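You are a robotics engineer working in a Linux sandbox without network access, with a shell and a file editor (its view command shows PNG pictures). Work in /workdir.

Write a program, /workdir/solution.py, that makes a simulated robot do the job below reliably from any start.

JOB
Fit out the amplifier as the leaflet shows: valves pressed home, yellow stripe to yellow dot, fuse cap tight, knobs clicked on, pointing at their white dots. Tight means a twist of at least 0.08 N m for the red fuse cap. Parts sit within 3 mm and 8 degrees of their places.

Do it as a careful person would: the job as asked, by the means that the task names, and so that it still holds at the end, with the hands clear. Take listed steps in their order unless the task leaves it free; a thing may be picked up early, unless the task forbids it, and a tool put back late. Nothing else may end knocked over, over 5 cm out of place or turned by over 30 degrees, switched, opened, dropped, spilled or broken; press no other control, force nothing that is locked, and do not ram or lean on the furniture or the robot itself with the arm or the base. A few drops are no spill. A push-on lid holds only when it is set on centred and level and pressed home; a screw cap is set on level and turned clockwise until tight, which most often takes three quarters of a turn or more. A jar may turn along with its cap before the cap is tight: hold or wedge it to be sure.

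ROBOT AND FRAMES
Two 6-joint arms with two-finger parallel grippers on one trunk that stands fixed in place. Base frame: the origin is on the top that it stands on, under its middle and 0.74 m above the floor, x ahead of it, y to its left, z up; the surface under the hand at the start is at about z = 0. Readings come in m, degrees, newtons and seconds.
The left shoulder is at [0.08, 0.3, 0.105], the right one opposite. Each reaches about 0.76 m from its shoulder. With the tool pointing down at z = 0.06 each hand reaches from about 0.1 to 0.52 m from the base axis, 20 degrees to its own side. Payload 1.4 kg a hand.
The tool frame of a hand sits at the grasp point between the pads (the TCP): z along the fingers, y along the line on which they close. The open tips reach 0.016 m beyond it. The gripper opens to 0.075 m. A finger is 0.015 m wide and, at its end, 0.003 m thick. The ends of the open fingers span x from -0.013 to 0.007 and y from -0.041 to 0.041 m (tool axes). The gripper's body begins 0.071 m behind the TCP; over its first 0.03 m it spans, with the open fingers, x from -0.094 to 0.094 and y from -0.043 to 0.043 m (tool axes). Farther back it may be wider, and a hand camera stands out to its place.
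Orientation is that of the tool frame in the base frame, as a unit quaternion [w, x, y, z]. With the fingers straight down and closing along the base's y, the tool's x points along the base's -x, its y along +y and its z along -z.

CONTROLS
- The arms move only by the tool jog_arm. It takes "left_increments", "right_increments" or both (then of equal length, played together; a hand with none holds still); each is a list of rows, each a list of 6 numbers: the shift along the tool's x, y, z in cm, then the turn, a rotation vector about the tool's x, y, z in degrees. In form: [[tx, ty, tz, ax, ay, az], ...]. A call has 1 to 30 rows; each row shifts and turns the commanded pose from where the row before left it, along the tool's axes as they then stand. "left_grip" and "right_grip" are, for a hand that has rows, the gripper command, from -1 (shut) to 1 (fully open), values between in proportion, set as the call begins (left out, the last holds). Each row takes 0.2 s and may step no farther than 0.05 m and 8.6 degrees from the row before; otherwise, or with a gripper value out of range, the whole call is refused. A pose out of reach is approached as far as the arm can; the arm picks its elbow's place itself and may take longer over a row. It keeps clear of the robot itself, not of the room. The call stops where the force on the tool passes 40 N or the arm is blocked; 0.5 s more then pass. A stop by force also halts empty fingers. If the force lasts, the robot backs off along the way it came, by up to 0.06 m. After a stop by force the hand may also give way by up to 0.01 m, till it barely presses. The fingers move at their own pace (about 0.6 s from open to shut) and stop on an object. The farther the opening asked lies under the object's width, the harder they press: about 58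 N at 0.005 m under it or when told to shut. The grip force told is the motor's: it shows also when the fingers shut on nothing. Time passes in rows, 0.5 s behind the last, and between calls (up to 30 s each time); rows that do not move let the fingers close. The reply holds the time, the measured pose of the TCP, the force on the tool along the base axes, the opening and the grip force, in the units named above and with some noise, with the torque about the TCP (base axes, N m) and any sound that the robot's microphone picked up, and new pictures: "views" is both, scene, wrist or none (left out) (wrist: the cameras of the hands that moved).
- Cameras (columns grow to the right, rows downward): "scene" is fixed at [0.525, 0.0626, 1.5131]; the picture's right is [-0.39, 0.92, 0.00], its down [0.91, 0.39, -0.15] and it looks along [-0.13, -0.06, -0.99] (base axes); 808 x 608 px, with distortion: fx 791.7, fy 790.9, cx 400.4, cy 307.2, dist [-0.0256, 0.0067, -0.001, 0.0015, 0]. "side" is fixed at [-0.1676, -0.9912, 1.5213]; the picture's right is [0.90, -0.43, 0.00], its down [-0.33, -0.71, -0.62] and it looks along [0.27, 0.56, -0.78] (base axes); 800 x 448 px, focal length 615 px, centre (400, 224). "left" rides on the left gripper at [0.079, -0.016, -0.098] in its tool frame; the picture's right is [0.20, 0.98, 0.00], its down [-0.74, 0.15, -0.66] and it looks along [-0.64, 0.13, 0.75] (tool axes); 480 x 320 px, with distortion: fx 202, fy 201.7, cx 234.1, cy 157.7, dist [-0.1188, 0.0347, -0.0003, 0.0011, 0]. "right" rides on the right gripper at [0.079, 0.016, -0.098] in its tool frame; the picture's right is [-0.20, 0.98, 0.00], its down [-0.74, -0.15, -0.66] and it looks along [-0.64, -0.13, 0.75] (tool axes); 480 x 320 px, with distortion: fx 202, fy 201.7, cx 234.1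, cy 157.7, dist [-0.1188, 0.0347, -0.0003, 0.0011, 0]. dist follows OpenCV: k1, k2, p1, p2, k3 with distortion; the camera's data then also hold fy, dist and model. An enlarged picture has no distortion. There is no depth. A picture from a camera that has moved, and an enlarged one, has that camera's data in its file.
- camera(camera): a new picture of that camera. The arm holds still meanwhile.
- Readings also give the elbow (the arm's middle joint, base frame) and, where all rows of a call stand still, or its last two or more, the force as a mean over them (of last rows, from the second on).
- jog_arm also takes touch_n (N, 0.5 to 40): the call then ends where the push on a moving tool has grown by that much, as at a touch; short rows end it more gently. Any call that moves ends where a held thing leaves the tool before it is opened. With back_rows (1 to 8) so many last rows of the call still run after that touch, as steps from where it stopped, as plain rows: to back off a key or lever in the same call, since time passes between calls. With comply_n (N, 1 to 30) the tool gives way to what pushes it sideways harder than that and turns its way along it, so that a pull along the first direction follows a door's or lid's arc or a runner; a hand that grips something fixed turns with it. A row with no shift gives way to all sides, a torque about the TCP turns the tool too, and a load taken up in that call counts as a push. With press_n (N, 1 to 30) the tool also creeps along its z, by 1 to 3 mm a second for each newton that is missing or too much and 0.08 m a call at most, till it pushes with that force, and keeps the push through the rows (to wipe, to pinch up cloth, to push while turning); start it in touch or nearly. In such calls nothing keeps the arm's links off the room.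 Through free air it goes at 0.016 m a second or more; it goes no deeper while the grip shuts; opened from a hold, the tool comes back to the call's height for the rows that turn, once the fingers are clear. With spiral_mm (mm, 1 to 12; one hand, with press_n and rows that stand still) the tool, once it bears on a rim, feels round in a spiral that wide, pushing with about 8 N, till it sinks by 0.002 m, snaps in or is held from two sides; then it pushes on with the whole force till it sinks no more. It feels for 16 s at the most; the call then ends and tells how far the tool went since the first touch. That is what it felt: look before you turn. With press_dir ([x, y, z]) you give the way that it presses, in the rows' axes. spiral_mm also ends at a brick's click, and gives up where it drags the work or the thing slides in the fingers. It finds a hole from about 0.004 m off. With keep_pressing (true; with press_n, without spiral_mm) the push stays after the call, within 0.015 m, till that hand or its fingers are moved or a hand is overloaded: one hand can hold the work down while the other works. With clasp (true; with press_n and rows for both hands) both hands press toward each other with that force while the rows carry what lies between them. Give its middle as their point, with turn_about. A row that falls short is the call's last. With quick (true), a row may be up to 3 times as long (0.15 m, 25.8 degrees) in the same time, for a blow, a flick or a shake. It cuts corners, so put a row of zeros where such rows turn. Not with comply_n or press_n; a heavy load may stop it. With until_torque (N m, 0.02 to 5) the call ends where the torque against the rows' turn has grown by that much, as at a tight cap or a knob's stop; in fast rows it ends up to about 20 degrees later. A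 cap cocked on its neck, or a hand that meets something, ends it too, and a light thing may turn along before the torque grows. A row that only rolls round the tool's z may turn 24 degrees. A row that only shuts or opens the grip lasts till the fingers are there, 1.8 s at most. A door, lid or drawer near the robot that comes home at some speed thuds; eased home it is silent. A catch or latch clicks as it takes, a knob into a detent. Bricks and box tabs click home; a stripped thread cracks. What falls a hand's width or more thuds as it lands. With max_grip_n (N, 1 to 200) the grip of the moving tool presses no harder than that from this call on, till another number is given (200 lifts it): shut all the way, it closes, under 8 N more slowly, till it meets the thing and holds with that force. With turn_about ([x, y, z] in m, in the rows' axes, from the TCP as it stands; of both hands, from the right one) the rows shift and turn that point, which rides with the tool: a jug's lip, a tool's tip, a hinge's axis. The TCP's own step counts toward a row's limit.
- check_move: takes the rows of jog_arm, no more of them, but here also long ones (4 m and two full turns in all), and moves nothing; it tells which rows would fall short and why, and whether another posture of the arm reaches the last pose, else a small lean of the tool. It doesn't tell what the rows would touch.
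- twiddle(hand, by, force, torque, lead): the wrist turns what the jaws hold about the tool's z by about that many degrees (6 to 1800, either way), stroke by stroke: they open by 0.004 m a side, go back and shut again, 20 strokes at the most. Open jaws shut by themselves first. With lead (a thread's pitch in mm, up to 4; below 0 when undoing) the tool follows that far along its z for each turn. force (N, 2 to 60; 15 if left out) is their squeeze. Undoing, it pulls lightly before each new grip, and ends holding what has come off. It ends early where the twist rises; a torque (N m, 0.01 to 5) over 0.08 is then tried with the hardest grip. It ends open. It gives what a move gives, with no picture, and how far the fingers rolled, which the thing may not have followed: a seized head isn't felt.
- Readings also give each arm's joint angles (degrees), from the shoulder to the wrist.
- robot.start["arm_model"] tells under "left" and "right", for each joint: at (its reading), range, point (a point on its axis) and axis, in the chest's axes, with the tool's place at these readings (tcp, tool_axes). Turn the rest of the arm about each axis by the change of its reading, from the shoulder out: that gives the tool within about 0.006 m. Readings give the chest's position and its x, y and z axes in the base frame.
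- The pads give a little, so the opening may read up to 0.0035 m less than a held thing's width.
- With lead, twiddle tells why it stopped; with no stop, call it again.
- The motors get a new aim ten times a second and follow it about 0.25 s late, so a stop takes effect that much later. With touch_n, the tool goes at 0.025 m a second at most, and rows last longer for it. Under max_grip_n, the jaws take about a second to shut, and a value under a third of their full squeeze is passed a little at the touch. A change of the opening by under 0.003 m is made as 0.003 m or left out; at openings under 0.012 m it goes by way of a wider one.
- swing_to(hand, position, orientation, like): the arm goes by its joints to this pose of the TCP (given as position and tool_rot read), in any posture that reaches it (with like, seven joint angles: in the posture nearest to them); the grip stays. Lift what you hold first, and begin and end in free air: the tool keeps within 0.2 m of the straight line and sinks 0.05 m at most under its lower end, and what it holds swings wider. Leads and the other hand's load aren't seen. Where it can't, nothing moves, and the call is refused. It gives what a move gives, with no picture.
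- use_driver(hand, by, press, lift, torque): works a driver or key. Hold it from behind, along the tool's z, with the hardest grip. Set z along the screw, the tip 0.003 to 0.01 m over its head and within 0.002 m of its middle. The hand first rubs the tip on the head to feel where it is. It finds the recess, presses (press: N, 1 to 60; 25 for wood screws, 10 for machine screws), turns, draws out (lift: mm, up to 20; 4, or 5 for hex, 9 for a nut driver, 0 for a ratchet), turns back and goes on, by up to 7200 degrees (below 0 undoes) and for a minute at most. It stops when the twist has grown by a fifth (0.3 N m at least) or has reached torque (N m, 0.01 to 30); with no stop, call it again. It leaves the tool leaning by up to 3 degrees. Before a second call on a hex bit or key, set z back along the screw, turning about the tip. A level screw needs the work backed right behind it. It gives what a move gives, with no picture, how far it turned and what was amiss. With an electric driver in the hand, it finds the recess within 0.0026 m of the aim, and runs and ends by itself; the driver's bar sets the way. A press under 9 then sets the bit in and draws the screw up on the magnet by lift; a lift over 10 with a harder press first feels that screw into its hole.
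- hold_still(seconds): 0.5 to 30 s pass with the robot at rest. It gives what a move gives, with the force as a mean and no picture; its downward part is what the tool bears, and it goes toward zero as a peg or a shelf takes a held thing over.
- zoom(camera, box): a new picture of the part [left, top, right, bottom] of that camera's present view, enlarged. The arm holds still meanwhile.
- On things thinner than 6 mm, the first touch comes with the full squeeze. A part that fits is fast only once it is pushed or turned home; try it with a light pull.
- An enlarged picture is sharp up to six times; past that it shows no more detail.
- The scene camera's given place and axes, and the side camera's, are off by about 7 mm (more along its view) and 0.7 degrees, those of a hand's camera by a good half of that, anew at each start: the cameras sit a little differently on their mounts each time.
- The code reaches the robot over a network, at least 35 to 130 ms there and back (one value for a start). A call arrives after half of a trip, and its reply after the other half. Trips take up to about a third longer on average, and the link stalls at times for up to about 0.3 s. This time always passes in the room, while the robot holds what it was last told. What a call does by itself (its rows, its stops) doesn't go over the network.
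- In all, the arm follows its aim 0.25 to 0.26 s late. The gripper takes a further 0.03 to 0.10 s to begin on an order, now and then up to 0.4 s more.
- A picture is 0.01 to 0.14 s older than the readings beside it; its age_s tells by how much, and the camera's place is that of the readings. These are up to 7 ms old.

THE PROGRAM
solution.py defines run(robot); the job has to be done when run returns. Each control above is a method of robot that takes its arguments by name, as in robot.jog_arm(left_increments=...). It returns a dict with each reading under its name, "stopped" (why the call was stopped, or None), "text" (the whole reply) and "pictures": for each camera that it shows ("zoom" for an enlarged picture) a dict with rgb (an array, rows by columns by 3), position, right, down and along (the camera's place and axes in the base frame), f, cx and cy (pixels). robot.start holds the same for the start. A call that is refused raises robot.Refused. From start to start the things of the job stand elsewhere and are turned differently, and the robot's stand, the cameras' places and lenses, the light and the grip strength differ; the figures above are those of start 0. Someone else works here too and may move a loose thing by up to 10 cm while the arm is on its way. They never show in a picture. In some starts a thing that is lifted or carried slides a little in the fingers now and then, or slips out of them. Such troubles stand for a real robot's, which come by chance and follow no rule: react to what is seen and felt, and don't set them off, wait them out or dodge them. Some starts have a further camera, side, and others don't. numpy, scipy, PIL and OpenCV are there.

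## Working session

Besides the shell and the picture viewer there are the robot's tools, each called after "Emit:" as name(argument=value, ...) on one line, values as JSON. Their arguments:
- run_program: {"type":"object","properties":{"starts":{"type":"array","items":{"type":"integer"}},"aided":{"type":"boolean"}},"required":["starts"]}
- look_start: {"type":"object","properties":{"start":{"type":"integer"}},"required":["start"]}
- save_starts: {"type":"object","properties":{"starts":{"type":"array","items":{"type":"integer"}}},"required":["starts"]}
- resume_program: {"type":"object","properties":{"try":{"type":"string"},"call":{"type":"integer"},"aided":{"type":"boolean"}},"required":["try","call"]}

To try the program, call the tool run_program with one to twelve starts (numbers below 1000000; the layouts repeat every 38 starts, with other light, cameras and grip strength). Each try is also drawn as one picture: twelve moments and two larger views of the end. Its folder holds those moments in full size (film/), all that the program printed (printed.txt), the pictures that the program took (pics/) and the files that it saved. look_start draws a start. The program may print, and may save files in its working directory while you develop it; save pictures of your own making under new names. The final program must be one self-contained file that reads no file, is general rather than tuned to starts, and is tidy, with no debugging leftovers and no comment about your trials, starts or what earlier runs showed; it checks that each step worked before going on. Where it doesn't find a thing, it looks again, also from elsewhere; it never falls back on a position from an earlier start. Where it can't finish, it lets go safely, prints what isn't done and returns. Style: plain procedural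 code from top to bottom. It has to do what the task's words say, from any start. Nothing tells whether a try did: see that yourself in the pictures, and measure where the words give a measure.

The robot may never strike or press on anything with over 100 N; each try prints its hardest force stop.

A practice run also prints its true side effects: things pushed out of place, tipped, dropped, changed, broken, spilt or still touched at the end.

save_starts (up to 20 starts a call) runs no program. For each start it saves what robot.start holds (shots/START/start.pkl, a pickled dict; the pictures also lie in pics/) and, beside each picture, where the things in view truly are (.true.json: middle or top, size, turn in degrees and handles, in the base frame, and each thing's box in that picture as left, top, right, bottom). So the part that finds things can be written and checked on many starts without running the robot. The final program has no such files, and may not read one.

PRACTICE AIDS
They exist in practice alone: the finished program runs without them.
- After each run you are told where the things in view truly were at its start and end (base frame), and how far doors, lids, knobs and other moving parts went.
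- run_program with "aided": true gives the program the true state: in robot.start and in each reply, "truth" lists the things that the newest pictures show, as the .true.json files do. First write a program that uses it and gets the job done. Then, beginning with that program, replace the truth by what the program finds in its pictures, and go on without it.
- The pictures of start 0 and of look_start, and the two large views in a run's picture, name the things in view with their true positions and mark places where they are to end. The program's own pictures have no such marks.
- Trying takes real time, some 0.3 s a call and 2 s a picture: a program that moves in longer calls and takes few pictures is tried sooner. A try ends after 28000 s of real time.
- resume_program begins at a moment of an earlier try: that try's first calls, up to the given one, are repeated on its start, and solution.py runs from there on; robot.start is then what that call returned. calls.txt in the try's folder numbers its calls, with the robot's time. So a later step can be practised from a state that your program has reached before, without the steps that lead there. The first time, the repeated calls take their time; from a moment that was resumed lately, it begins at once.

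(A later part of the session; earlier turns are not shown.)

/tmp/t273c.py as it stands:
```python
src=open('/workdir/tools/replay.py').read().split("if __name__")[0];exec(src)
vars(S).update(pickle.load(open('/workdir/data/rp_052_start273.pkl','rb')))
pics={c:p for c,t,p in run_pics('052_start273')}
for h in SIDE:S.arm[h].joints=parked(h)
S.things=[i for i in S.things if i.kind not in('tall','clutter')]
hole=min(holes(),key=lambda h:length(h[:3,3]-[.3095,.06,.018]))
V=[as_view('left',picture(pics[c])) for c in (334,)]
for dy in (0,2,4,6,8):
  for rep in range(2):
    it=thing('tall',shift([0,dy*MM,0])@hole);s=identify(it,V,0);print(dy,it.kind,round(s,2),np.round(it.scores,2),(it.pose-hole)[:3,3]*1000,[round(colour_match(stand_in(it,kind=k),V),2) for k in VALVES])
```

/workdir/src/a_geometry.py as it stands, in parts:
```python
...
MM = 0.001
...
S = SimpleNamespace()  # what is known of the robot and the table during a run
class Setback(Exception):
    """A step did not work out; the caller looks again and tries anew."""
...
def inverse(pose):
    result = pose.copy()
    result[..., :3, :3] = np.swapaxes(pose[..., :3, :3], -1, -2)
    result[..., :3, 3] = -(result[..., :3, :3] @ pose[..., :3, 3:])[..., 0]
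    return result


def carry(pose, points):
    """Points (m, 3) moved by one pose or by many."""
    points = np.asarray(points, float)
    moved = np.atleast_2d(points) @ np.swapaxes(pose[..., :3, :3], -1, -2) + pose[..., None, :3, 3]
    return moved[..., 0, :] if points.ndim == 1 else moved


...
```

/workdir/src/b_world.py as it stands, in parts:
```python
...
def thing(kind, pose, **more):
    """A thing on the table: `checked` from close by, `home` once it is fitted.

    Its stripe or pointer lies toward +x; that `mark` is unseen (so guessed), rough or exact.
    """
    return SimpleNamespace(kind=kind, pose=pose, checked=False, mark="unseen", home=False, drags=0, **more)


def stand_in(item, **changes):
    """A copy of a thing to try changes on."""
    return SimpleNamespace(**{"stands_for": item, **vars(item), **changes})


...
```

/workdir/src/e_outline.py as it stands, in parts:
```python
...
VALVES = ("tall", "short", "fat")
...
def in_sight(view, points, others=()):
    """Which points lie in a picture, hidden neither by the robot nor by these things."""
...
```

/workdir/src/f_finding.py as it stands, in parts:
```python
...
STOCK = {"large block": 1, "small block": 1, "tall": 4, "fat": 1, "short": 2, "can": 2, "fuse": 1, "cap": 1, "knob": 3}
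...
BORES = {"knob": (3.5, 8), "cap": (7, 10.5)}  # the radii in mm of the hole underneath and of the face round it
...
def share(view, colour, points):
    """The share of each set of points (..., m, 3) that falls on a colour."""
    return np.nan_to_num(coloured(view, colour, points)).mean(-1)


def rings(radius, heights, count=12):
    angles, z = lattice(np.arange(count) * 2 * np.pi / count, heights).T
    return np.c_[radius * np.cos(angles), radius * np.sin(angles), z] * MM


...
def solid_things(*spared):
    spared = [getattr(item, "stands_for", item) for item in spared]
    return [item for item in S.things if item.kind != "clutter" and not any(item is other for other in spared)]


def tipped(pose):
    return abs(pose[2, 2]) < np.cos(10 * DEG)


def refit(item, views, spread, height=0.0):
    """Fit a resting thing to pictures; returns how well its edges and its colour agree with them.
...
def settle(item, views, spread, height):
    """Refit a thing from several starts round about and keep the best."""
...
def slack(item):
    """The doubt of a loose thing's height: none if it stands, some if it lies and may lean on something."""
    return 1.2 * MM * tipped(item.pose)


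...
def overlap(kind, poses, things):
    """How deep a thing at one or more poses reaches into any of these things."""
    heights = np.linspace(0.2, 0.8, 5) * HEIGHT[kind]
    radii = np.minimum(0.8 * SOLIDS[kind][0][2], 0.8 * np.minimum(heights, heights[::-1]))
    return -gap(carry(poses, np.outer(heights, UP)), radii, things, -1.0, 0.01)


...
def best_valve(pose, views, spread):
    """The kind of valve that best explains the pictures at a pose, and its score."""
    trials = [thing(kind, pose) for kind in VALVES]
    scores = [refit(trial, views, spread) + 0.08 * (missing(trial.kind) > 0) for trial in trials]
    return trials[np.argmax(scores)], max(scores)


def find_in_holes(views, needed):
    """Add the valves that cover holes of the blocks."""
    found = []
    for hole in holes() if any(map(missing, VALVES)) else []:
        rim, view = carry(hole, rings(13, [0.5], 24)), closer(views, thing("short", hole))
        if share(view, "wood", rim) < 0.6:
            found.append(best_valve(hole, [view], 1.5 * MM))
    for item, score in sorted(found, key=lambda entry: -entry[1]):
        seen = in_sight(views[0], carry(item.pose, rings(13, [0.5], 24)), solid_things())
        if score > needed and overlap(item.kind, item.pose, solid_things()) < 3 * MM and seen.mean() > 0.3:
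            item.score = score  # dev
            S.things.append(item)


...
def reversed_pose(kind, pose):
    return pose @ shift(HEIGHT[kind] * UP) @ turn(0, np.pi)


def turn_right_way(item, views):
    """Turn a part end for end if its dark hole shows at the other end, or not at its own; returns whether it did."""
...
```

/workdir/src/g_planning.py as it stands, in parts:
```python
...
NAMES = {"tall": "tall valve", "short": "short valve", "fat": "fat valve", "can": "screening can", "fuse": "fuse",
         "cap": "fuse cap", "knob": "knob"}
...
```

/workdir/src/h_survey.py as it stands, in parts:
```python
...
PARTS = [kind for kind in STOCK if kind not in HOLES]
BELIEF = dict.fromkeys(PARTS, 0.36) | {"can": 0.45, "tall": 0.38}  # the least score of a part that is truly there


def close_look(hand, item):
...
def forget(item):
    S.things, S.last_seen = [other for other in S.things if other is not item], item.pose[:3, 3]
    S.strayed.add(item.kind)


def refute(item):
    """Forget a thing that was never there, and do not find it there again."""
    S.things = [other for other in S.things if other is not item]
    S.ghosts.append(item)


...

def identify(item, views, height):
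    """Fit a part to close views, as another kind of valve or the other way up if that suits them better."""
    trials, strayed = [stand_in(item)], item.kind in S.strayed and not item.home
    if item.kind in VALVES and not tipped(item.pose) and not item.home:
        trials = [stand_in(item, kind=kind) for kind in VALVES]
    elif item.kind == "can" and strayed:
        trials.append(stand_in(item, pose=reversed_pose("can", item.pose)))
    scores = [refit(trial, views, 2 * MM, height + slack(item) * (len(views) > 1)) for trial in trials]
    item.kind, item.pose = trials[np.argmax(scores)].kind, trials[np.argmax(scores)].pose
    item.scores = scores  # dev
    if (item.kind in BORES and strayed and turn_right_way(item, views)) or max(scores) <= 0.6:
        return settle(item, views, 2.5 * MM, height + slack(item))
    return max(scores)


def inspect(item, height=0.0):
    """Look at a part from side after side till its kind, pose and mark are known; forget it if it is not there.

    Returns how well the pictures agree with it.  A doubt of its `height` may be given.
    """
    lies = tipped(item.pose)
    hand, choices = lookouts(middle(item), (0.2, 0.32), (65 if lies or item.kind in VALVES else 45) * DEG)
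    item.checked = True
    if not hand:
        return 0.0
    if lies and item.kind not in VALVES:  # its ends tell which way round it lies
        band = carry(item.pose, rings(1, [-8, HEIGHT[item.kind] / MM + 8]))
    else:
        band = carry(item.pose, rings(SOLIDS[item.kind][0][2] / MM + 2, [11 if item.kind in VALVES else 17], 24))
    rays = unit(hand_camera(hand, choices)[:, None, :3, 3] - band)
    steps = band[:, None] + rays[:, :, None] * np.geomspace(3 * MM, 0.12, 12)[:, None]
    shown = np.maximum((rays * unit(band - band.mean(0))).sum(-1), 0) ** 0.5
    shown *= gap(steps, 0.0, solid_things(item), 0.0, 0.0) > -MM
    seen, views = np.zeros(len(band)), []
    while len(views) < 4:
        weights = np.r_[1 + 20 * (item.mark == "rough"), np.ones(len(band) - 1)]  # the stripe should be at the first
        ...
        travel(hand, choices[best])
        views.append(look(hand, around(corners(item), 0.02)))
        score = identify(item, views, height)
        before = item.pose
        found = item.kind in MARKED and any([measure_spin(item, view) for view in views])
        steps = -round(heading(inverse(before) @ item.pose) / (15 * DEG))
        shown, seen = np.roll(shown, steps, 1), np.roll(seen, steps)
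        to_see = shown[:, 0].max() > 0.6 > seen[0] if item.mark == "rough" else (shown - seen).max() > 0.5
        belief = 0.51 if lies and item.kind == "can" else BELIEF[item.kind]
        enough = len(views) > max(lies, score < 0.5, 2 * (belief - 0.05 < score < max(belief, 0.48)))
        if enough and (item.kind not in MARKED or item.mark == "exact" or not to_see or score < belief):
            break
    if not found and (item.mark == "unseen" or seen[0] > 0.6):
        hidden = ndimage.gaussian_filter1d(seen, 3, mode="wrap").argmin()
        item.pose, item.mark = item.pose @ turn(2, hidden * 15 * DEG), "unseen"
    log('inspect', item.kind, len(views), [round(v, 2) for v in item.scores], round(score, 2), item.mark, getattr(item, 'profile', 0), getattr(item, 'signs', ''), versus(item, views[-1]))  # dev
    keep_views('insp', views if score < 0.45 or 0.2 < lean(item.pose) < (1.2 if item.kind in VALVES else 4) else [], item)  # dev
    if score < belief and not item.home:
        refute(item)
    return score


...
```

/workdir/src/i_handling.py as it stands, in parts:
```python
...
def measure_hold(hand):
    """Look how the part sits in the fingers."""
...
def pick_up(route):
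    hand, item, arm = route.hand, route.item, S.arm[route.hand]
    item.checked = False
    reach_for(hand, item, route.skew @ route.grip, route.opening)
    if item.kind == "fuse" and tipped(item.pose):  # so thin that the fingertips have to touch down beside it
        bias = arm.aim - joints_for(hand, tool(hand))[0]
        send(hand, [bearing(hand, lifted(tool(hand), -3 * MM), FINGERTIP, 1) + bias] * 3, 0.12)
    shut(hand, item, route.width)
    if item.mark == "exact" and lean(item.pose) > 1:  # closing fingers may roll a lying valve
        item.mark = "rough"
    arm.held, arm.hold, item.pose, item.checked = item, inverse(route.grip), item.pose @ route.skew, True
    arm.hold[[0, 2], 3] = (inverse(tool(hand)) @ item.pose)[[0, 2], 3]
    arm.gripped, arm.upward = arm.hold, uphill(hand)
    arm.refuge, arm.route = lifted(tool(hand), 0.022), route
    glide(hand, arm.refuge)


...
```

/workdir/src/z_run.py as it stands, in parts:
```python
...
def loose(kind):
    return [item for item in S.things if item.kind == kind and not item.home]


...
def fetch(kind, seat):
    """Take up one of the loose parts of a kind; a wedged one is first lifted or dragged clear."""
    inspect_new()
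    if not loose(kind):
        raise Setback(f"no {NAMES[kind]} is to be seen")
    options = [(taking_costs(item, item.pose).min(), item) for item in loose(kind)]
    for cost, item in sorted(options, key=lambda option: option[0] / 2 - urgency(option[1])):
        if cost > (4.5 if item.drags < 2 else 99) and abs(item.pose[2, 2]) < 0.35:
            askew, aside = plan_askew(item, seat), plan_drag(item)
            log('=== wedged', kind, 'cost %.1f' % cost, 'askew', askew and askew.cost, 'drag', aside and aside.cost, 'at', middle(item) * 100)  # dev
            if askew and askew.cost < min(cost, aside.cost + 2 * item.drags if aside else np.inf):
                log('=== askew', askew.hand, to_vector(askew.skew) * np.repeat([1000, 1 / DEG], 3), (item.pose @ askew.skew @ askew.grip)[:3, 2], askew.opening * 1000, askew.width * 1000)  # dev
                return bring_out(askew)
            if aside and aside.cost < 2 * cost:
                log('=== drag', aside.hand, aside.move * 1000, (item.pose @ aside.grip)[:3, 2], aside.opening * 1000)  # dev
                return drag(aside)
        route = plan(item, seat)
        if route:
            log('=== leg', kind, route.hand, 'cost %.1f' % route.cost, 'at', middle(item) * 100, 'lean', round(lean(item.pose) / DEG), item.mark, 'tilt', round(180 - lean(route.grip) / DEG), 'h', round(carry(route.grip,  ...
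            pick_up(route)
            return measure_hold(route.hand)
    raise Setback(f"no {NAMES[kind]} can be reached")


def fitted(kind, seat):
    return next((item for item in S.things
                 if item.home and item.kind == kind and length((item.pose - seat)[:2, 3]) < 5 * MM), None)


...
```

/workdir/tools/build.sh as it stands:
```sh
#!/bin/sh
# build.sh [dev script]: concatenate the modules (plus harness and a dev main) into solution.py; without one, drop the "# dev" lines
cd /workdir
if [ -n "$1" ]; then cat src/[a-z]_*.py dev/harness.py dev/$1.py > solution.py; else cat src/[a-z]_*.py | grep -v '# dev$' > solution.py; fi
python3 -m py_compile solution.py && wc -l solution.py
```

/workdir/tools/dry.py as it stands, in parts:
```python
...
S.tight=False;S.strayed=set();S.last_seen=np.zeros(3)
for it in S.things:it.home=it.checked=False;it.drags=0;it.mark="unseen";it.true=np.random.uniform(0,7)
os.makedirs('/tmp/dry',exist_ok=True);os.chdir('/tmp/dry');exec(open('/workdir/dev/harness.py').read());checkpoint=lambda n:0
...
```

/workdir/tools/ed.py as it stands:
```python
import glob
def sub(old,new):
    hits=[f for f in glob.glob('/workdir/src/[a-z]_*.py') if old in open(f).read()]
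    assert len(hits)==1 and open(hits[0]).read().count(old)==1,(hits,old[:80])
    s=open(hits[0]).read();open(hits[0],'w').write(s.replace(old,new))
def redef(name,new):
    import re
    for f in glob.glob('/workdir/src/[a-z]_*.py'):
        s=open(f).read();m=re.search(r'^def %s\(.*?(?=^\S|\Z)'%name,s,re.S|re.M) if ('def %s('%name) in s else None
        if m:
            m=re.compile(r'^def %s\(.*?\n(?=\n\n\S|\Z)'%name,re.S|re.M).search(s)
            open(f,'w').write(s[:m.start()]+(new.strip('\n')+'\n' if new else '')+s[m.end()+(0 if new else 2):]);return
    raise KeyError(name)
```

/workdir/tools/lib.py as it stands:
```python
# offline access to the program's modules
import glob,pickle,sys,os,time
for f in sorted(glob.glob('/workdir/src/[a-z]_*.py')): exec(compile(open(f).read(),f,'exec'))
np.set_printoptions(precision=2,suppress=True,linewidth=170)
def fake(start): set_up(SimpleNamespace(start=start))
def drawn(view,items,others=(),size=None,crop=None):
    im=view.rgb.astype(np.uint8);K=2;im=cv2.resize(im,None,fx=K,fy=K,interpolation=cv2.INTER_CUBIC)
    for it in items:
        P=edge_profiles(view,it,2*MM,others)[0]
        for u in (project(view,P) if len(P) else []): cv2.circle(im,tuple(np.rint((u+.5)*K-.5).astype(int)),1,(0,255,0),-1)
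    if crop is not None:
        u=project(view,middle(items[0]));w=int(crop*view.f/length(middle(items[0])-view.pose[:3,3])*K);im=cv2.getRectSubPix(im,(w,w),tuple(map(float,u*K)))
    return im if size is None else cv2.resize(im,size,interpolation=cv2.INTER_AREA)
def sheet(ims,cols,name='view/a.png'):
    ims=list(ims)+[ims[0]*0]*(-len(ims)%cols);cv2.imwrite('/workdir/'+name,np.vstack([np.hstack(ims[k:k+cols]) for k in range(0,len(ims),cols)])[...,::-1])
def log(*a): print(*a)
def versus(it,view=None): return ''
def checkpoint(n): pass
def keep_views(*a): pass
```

```bash
cd /workdir; cat > /tmp/e53.py <<'E'
exec(open('/workdir/tools/ed.py').read())
sub('''    """A thing on the table: `checked` from close by, `home` once it is fitted.

    Its stripe or pointer lies toward +x; that `mark` is unseen (so guessed), rough or exact.
    """
    return SimpleNamespace(kind=kind, pose=pose, checked=False, mark="unseen", home=False, drags=0, **more)''',
'''    """A thing on the table: `checked` from close by, `handled` once it has been gripped, `home` once it is fitted.

    Its stripe or pointer lies toward +x; that `mark` is unseen (so guessed), rough or exact.
    """
    return SimpleNamespace(kind=kind, pose=pose, checked=False, handled=False, home=False, mark="unseen", drags=0,
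                           **more)''')
sub('''    arm.held, arm.hold, item.pose, item.checked = item, inverse(route.grip), item.pose @ route.skew, True
''','''    arm.held, arm.hold, item.pose = item, inverse(route.grip), item.pose @ route.skew
    item.checked = item.handled = True
''')
redef('identify','''
def identify(item, views, height):
    """Fit a part to close views, as another kind of valve or the other way up if that suits them better."""
    trials, strayed = [stand_in(item)], item.kind in S.strayed and not item.home
    if item.kind in VALVES and not tipped(item.pose) and not item.handled:
        trials = [stand_in(item, kind=kind) for kind in VALVES]
    elif item.kind == "can" and strayed:
        trials.append(stand_in(item, pose=reversed_pose("can", item.pose)))
    scores = [refit(trial, views, 2 * MM, height + slack(item) * (len(views) > 1)) for trial in trials]
    best = np.argmax([score + likelihood(trial) for score, trial in zip(scores, trials)])
    item.kind, item.pose = trials[best].kind, trials[best].pose
    item.scores = scores  # dev
    if (item.kind in BORES and strayed and turn_right_way(item, views)) or scores[best] <= 0.6:
        return settle(item, views, 2.5 * MM, height + slack(item))
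    return scores[best]
''')
sub('''def identify(item''','''def likelihood(item):
    """What speaks for a part's kind besides the pictures; over wood a black base may pass for the fat valve's brown."""
    wanted = sum(other.kind == item.kind for other in solid_things(item)) < STOCK[item.kind]
    return 0.08 * wanted - 0.06 * (item.kind == "fat")


def identify(item''')
sub('''BELIEF = dict.fromkeys(PARTS, 0.36) | {"can": 0.45, "tall": 0.38}  # the least score of a part that is truly there
''','''BELIEF = dict.fromkeys(PARTS, 0.36) | {"can": 0.45, "tall": 0.38}  # the least score of a part that is truly there
BELIEF_LYING = BELIEF | {"can": 0.51, "tall": 0.46, "short": 0.46}  # much else on a table looks like a lying part
''')
sub('''    item.checked = True
    if not hand:
        return 0.0
''','''    if not hand:
        if not item.home:
            refute(item)
        return 0.0
''')
sub('''        belief = 0.51 if lies and item.kind == "can" else BELIEF[item.kind]
        enough = len(views) > max(lies, score < 0.5, 2 * (belief - 0.05 < score < max(belief, 0.48)))
''','''        belief = (BELIEF_LYING if lies else BELIEF)[item.kind]
        enough = len(views) > max(lies, score < 0.5, 2 * (BELIEF[item.kind] - 0.05 < score < max(belief, 0.48)))
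''')
sub('''    if score < belief and not item.home:
        refute(item)
''','''    item.checked = True
    if score < belief and not item.home:
        refute(item)
''')
sub('''            return measure_hold(route.hand)
    raise Setback(f"no {NAMES[kind]} can be reached")''','''            return measure_hold(route.hand)
    for item in loose(kind):  # to be found and measured anew
        forget(item)
    raise Setback(f"no {NAMES[kind]} can be reached")''')
sub('''        if share(view, "wood", rim) < 0.6:
            found.append(best_valve(hole, [view], 1.5 * MM))
    for item, score in sorted(found, key=lambda entry: -entry[1]):
        seen = in_sight(views[0], carry(item.pose, rings(13, [0.5], 24)), solid_things())
        if score > needed and overlap(item.kind, item.pose, solid_things()) < 3 * MM and seen.mean() > 0.3:
''','''        if (bare := share(view, "wood", rim)) < 0.9:
            found.append((*best_valve(hole, [view], 1.5 * MM), needed if bare < 0.6 else 0.6))
    for item, score, least in sorted(found, key=lambda entry: -entry[1]):
        seen = in_sight(views[0], carry(item.pose, rings(13, [0.5], 24)), solid_things())
        if score > least and overlap(item.kind, item.pose, solid_things()) < 3 * MM and seen.mean() > 0.3:
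''')
E
python3 /tmp/e53.py; grep -n "checked\|\.home\b" src/*.py | grep -v "# dev"
```

```text
src/a_geometry.py:6:gripped anew where its final grip is out of reach, fitted, and checked.
src/b_world.py:59:    """A thing on the table: `checked` from close by, `handled` once it has been gripped, `home` once it is fitted.
src/b_world.py:63:    return SimpleNamespace(kind=kind, pose=pose, checked=False, handled=False, home=False, mark="unseen", drags=0,
src/f_finding.py:191:    tipping = (1.5 * DEG if item.home else 0.75 * swivel * (height > 0)) * (item.kind in VALVES)
src/h_survey.py:47:    trials, strayed = [stand_in(item)], item.kind in S.strayed and not item.home
src/h_survey.py:69:        if not item.home:
src/h_survey.py:102:    item.checked = True
src/h_survey.py:103:    if score < belief and not item.home:
src/h_survey.py:121:    new = [item for item in S.things if item.kind in PARTS and not item.checked]
src/h_survey.py:134:        if item.kind in STOCK and not item.home and in_sight(views[0], corners(item), solid_things(item)).mean() > 0.5:
src/i_handling.py:110:    item.checked = False
src/i_handling.py:119:    item.checked = item.handled = True
src/i_handling.py:129:    item.checked, item.drags = False, item.drags + 1
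src/i_handling.py:324:    item.checked = item.kind in VALVES and item.mark == "exact" and lean(pose) < 1 and not regardless
src/i_handling.py:348:    seat, item.home = lifted(seat, -4 * MM * (item.kind == "fuse")), True
src/i_handling.py:363:        item.home = item.checked = False
src/z_run.py:18:    return [item for item in S.things if item.kind == kind and not item.home]
src/z_run.py:64:                 if item.home and item.kind == kind and length((item.pose - seat)[:2, 3]) < 5 * MM), None)
```

```bash
cd /workdir; sed -i 's/for it in S.things:it.home=it.checked=False;/for it in S.things:it.home=it.checked=it.handled=False;/' tools/dry.py; export OMP_NUM_THREADS=1 OPENBLAS_NUM_THREADS=1; python3 /tmp/t273c.py | cut -c1-60; python3 /tmp/t273.py | grep -c . ; cp data/rp_052_start279.pkl /tmp/keep279.pkl; (timeout 550 python3 tools/dry.py 38 > /tmp/dry.txt 2>&1 &  timeout 550 python3 tools/replay.py 052_start279 > /tmp/r279.txt 2>&1; wait); tail -3 /tmp/dry.txt; sed 's/np.float[0-9]*//g' /tmp/r279.txt | sed -n '15,40p' | cut -c1-130
```

```text
0 tall 0.49 [0.49 0.35 0.54] [ 0.36  5.61 -0.  ] [np.float64
0 tall 0.49 [0.49 0.35 0.54] [ 0.36  5.61 -0.  ] [np.float64
2 tall 0.49 [0.49 0.35 0.54] [ 0.36  5.61 -0.  ] [np.float64
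2 tall 0.49 [0.49 0.35 0.54] [ 0.36  5.61 -0.  ] [np.float64
4 tall 0.49 [0.49 0.35 0.54] [ 0.36  5.61 -0.  ] [np.float64
4 tall 0.49 [0.49 0.35 0.54] [ 0.36  5.61 -0.  ] [np.float64
6 tall 0.49 [0.49 0.35 0.54] [ 0.36  5.61 -0.  ] [np.float64
6 tall 0.49 [0.49 0.35 0.55] [ 0.36  5.61 -0.  ] [np.float64
8 tall 0.49 [0.49 0.35 0.54] [ 0.36  5.61 -0.  ] [np.float64
8 tall 0.49 [0.49 0.35 0.54] [ 0.36  5.61 -0.  ] [np.float64
32
robot time 1189 calls 644 cpu 116
[136] inspect can 1 [(0.64)] 0.64 unseen 0  
[148] scan scene sh42 missing []
[156] inspect short 3 [(0.38)] 0.38 unseen ((0.0), (-0.86), 0)  
diverged at call 160 (right, off 0.397)
   small block [ 43.99 -61.18   0.9 ] lean 0 unseen scan 0.77 
   large block [36.12 -9.96  0.9 ] lean 0 unseen scan 0.71 
   tall [ 36.01 -13.4    6.35] lean 0 exact scan 0.76 [(0.612542876610625), (0.3111433975678107), (0.3260511163177437)]
   can [ 12.67 -50.97   3.95] lean 0 unseen scan 0.63 [(0.5748833636419789)]
   knob [ 28.2  -57.44   0.9 ] lean 0 exact scan 0.75 [(0.6532501376923496)]
   can [ 34.38 -69.2    3.95] lean 0 unseen scan 0.59 [(0.6420028708290741)]
   knob [ 11.81 -59.4    0.9 ] lean 0 exact scan 0.71 [(0.4004232926114949)]
   tall [37.01  1.18  1.51] lean 91 unseen scan 0.70 [(0.5749382239862905)]
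   knob [ 11.07 -41.71   0.9 ] lean 0 exact scan 0.70 [(0.6721761498952948)]
   fuse [ 43.61 -64.52   2.  ] lean 0 unseen scan 0.69 [(0.6561828883881491)]
   tall [24.99  1.48  1.52] lean 93 exact scan 0.67 [(0.6123231900185838)]
   short [ 37.98 -61.18   1.57] lean 99 unseen scan 0.67 [(0.6339828043766595)]
   fat [55.14 -9.81  2.11] lean 97 exact scan 0.65 [(0.5463018490563795)]
   tall [46.91  4.72  1.57] lean 92 exact scan 0.62 [(0.5224923278159787)]
   cap [ 20.14 -63.54   1.3 ] lean 0 unseen scan 0.54 [(0.7376973990639568)]
```

```bash
cd /workdir; tools/build.sh; python3 tools/lint.py; cp solution.py old/solution_053.py; rm -rf old/src_053; cp -r src old/src_053; diff old/solution_051.py solution.py; free -m | head -2
```

```text
2573 solution.py
unused ['run']
default never overridden circle y
attrs never read set()
254c254
<     """A thing on the table: `checked` from close by, `home` once it is fitted.
---
>     """A thing on the table: `checked` from close by, `handled` once it has been gripped, `home` once it is fitted.
258c258,259
<     return SimpleNamespace(kind=kind, pose=pose, checked=False, mark="unseen", home=False, drags=0, **more)
---
>     return SimpleNamespace(kind=kind, pose=pose, checked=False, handled=False, home=False, mark="unseen", drags=0,
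>                            **more)
1389,1391c1390,1392
<         if share(view, "wood", rim) < 0.6:
<             found.append(best_valve(hole, [view], 1.5 * MM))
<     for item, score in sorted(found, key=lambda entry: -entry[1]):
---
>         if (bare := share(view, "wood", rim)) < 0.9:
>             found.append((*best_valve(hole, [view], 1.5 * MM), needed if bare < 0.6 else 0.6))
>     for item, score, least in sorted(found, key=lambda entry: -entry[1]):
1393c1394
<         if score > needed and overlap(item.kind, item.pose, solid_things()) < 3 * MM and seen.mean() > 0.3:
---
>         if score > least and overlap(item.kind, item.pose, solid_things()) < 3 * MM and seen.mean() > 0.3:
1815a1817
> BELIEF_LYING = BELIEF | {"can": 0.51, "tall": 0.46, "short": 0.46}  # much else on a table looks like a lying part
1846a1849,1854
> def likelihood(item):
>     """What speaks for a part's kind besides the pictures; over wood a black base may pass for the fat valve's brown."""
>     wanted = sum(other.kind == item.kind for other in solid_things(item)) < STOCK[item.kind]
>     return 0.08 * wanted - 0.06 * (item.kind == "fat")
> 
> 
1850c1858
<     if item.kind in VALVES and not tipped(item.pose) and not item.home:
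---
>     if item.kind in VALVES and not tipped(item.pose) and not item.handled:
1855,1856c1863,1865
<     item.kind, item.pose = trials[np.argmax(scores)].kind, trials[np.argmax(scores)].pose
<     if (item.kind in BORES and strayed and turn_right_way(item, views)) or max(scores) <= 0.6:
---
>     best = np.argmax([score + likelihood(trial) for score, trial in zip(scores, trials)])
>     item.kind, item.pose = trials[best].kind, trials[best].pose
>     if (item.kind in BORES and strayed and turn_right_way(item, views)) or scores[best] <= 0.6:
1858c1867
<     return max(scores)
---
>     return scores[best]
1868d1876
<     item.checked = True
1869a1878,1879
>         if not item.home:
>             refute(item)
1892,1893c1902,1903
<         belief = 0.51 if lies and item.kind == "can" else BELIEF[item.kind]
<         enough = len(views) > max(lies, score < 0.5, 2 * (belief - 0.05 < score < max(belief, 0.48)))
---
>         belief = (BELIEF_LYING if lies else BELIEF)[item.kind]
>         enough = len(views) > max(lies, score < 0.5, 2 * (BELIEF[item.kind] - 0.05 < score < max(belief, 0.48)))
1898a1909
>     item.checked = True
2068c2079,2080
<     arm.held, arm.hold, item.pose, item.checked = item, inverse(route.grip), item.pose @ route.skew, True
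---
>     arm.held, arm.hold, item.pose = item, inverse(route.grip), item.pose @ route.skew
>     item.checked = item.handled = True
2473a2486,2487
>     for item in loose(kind):  # to be found and measured anew
>         forget(item)
               total        used        free      shared  buff/cache   available
Mem:            3984         414        3148          13         717        3569
```

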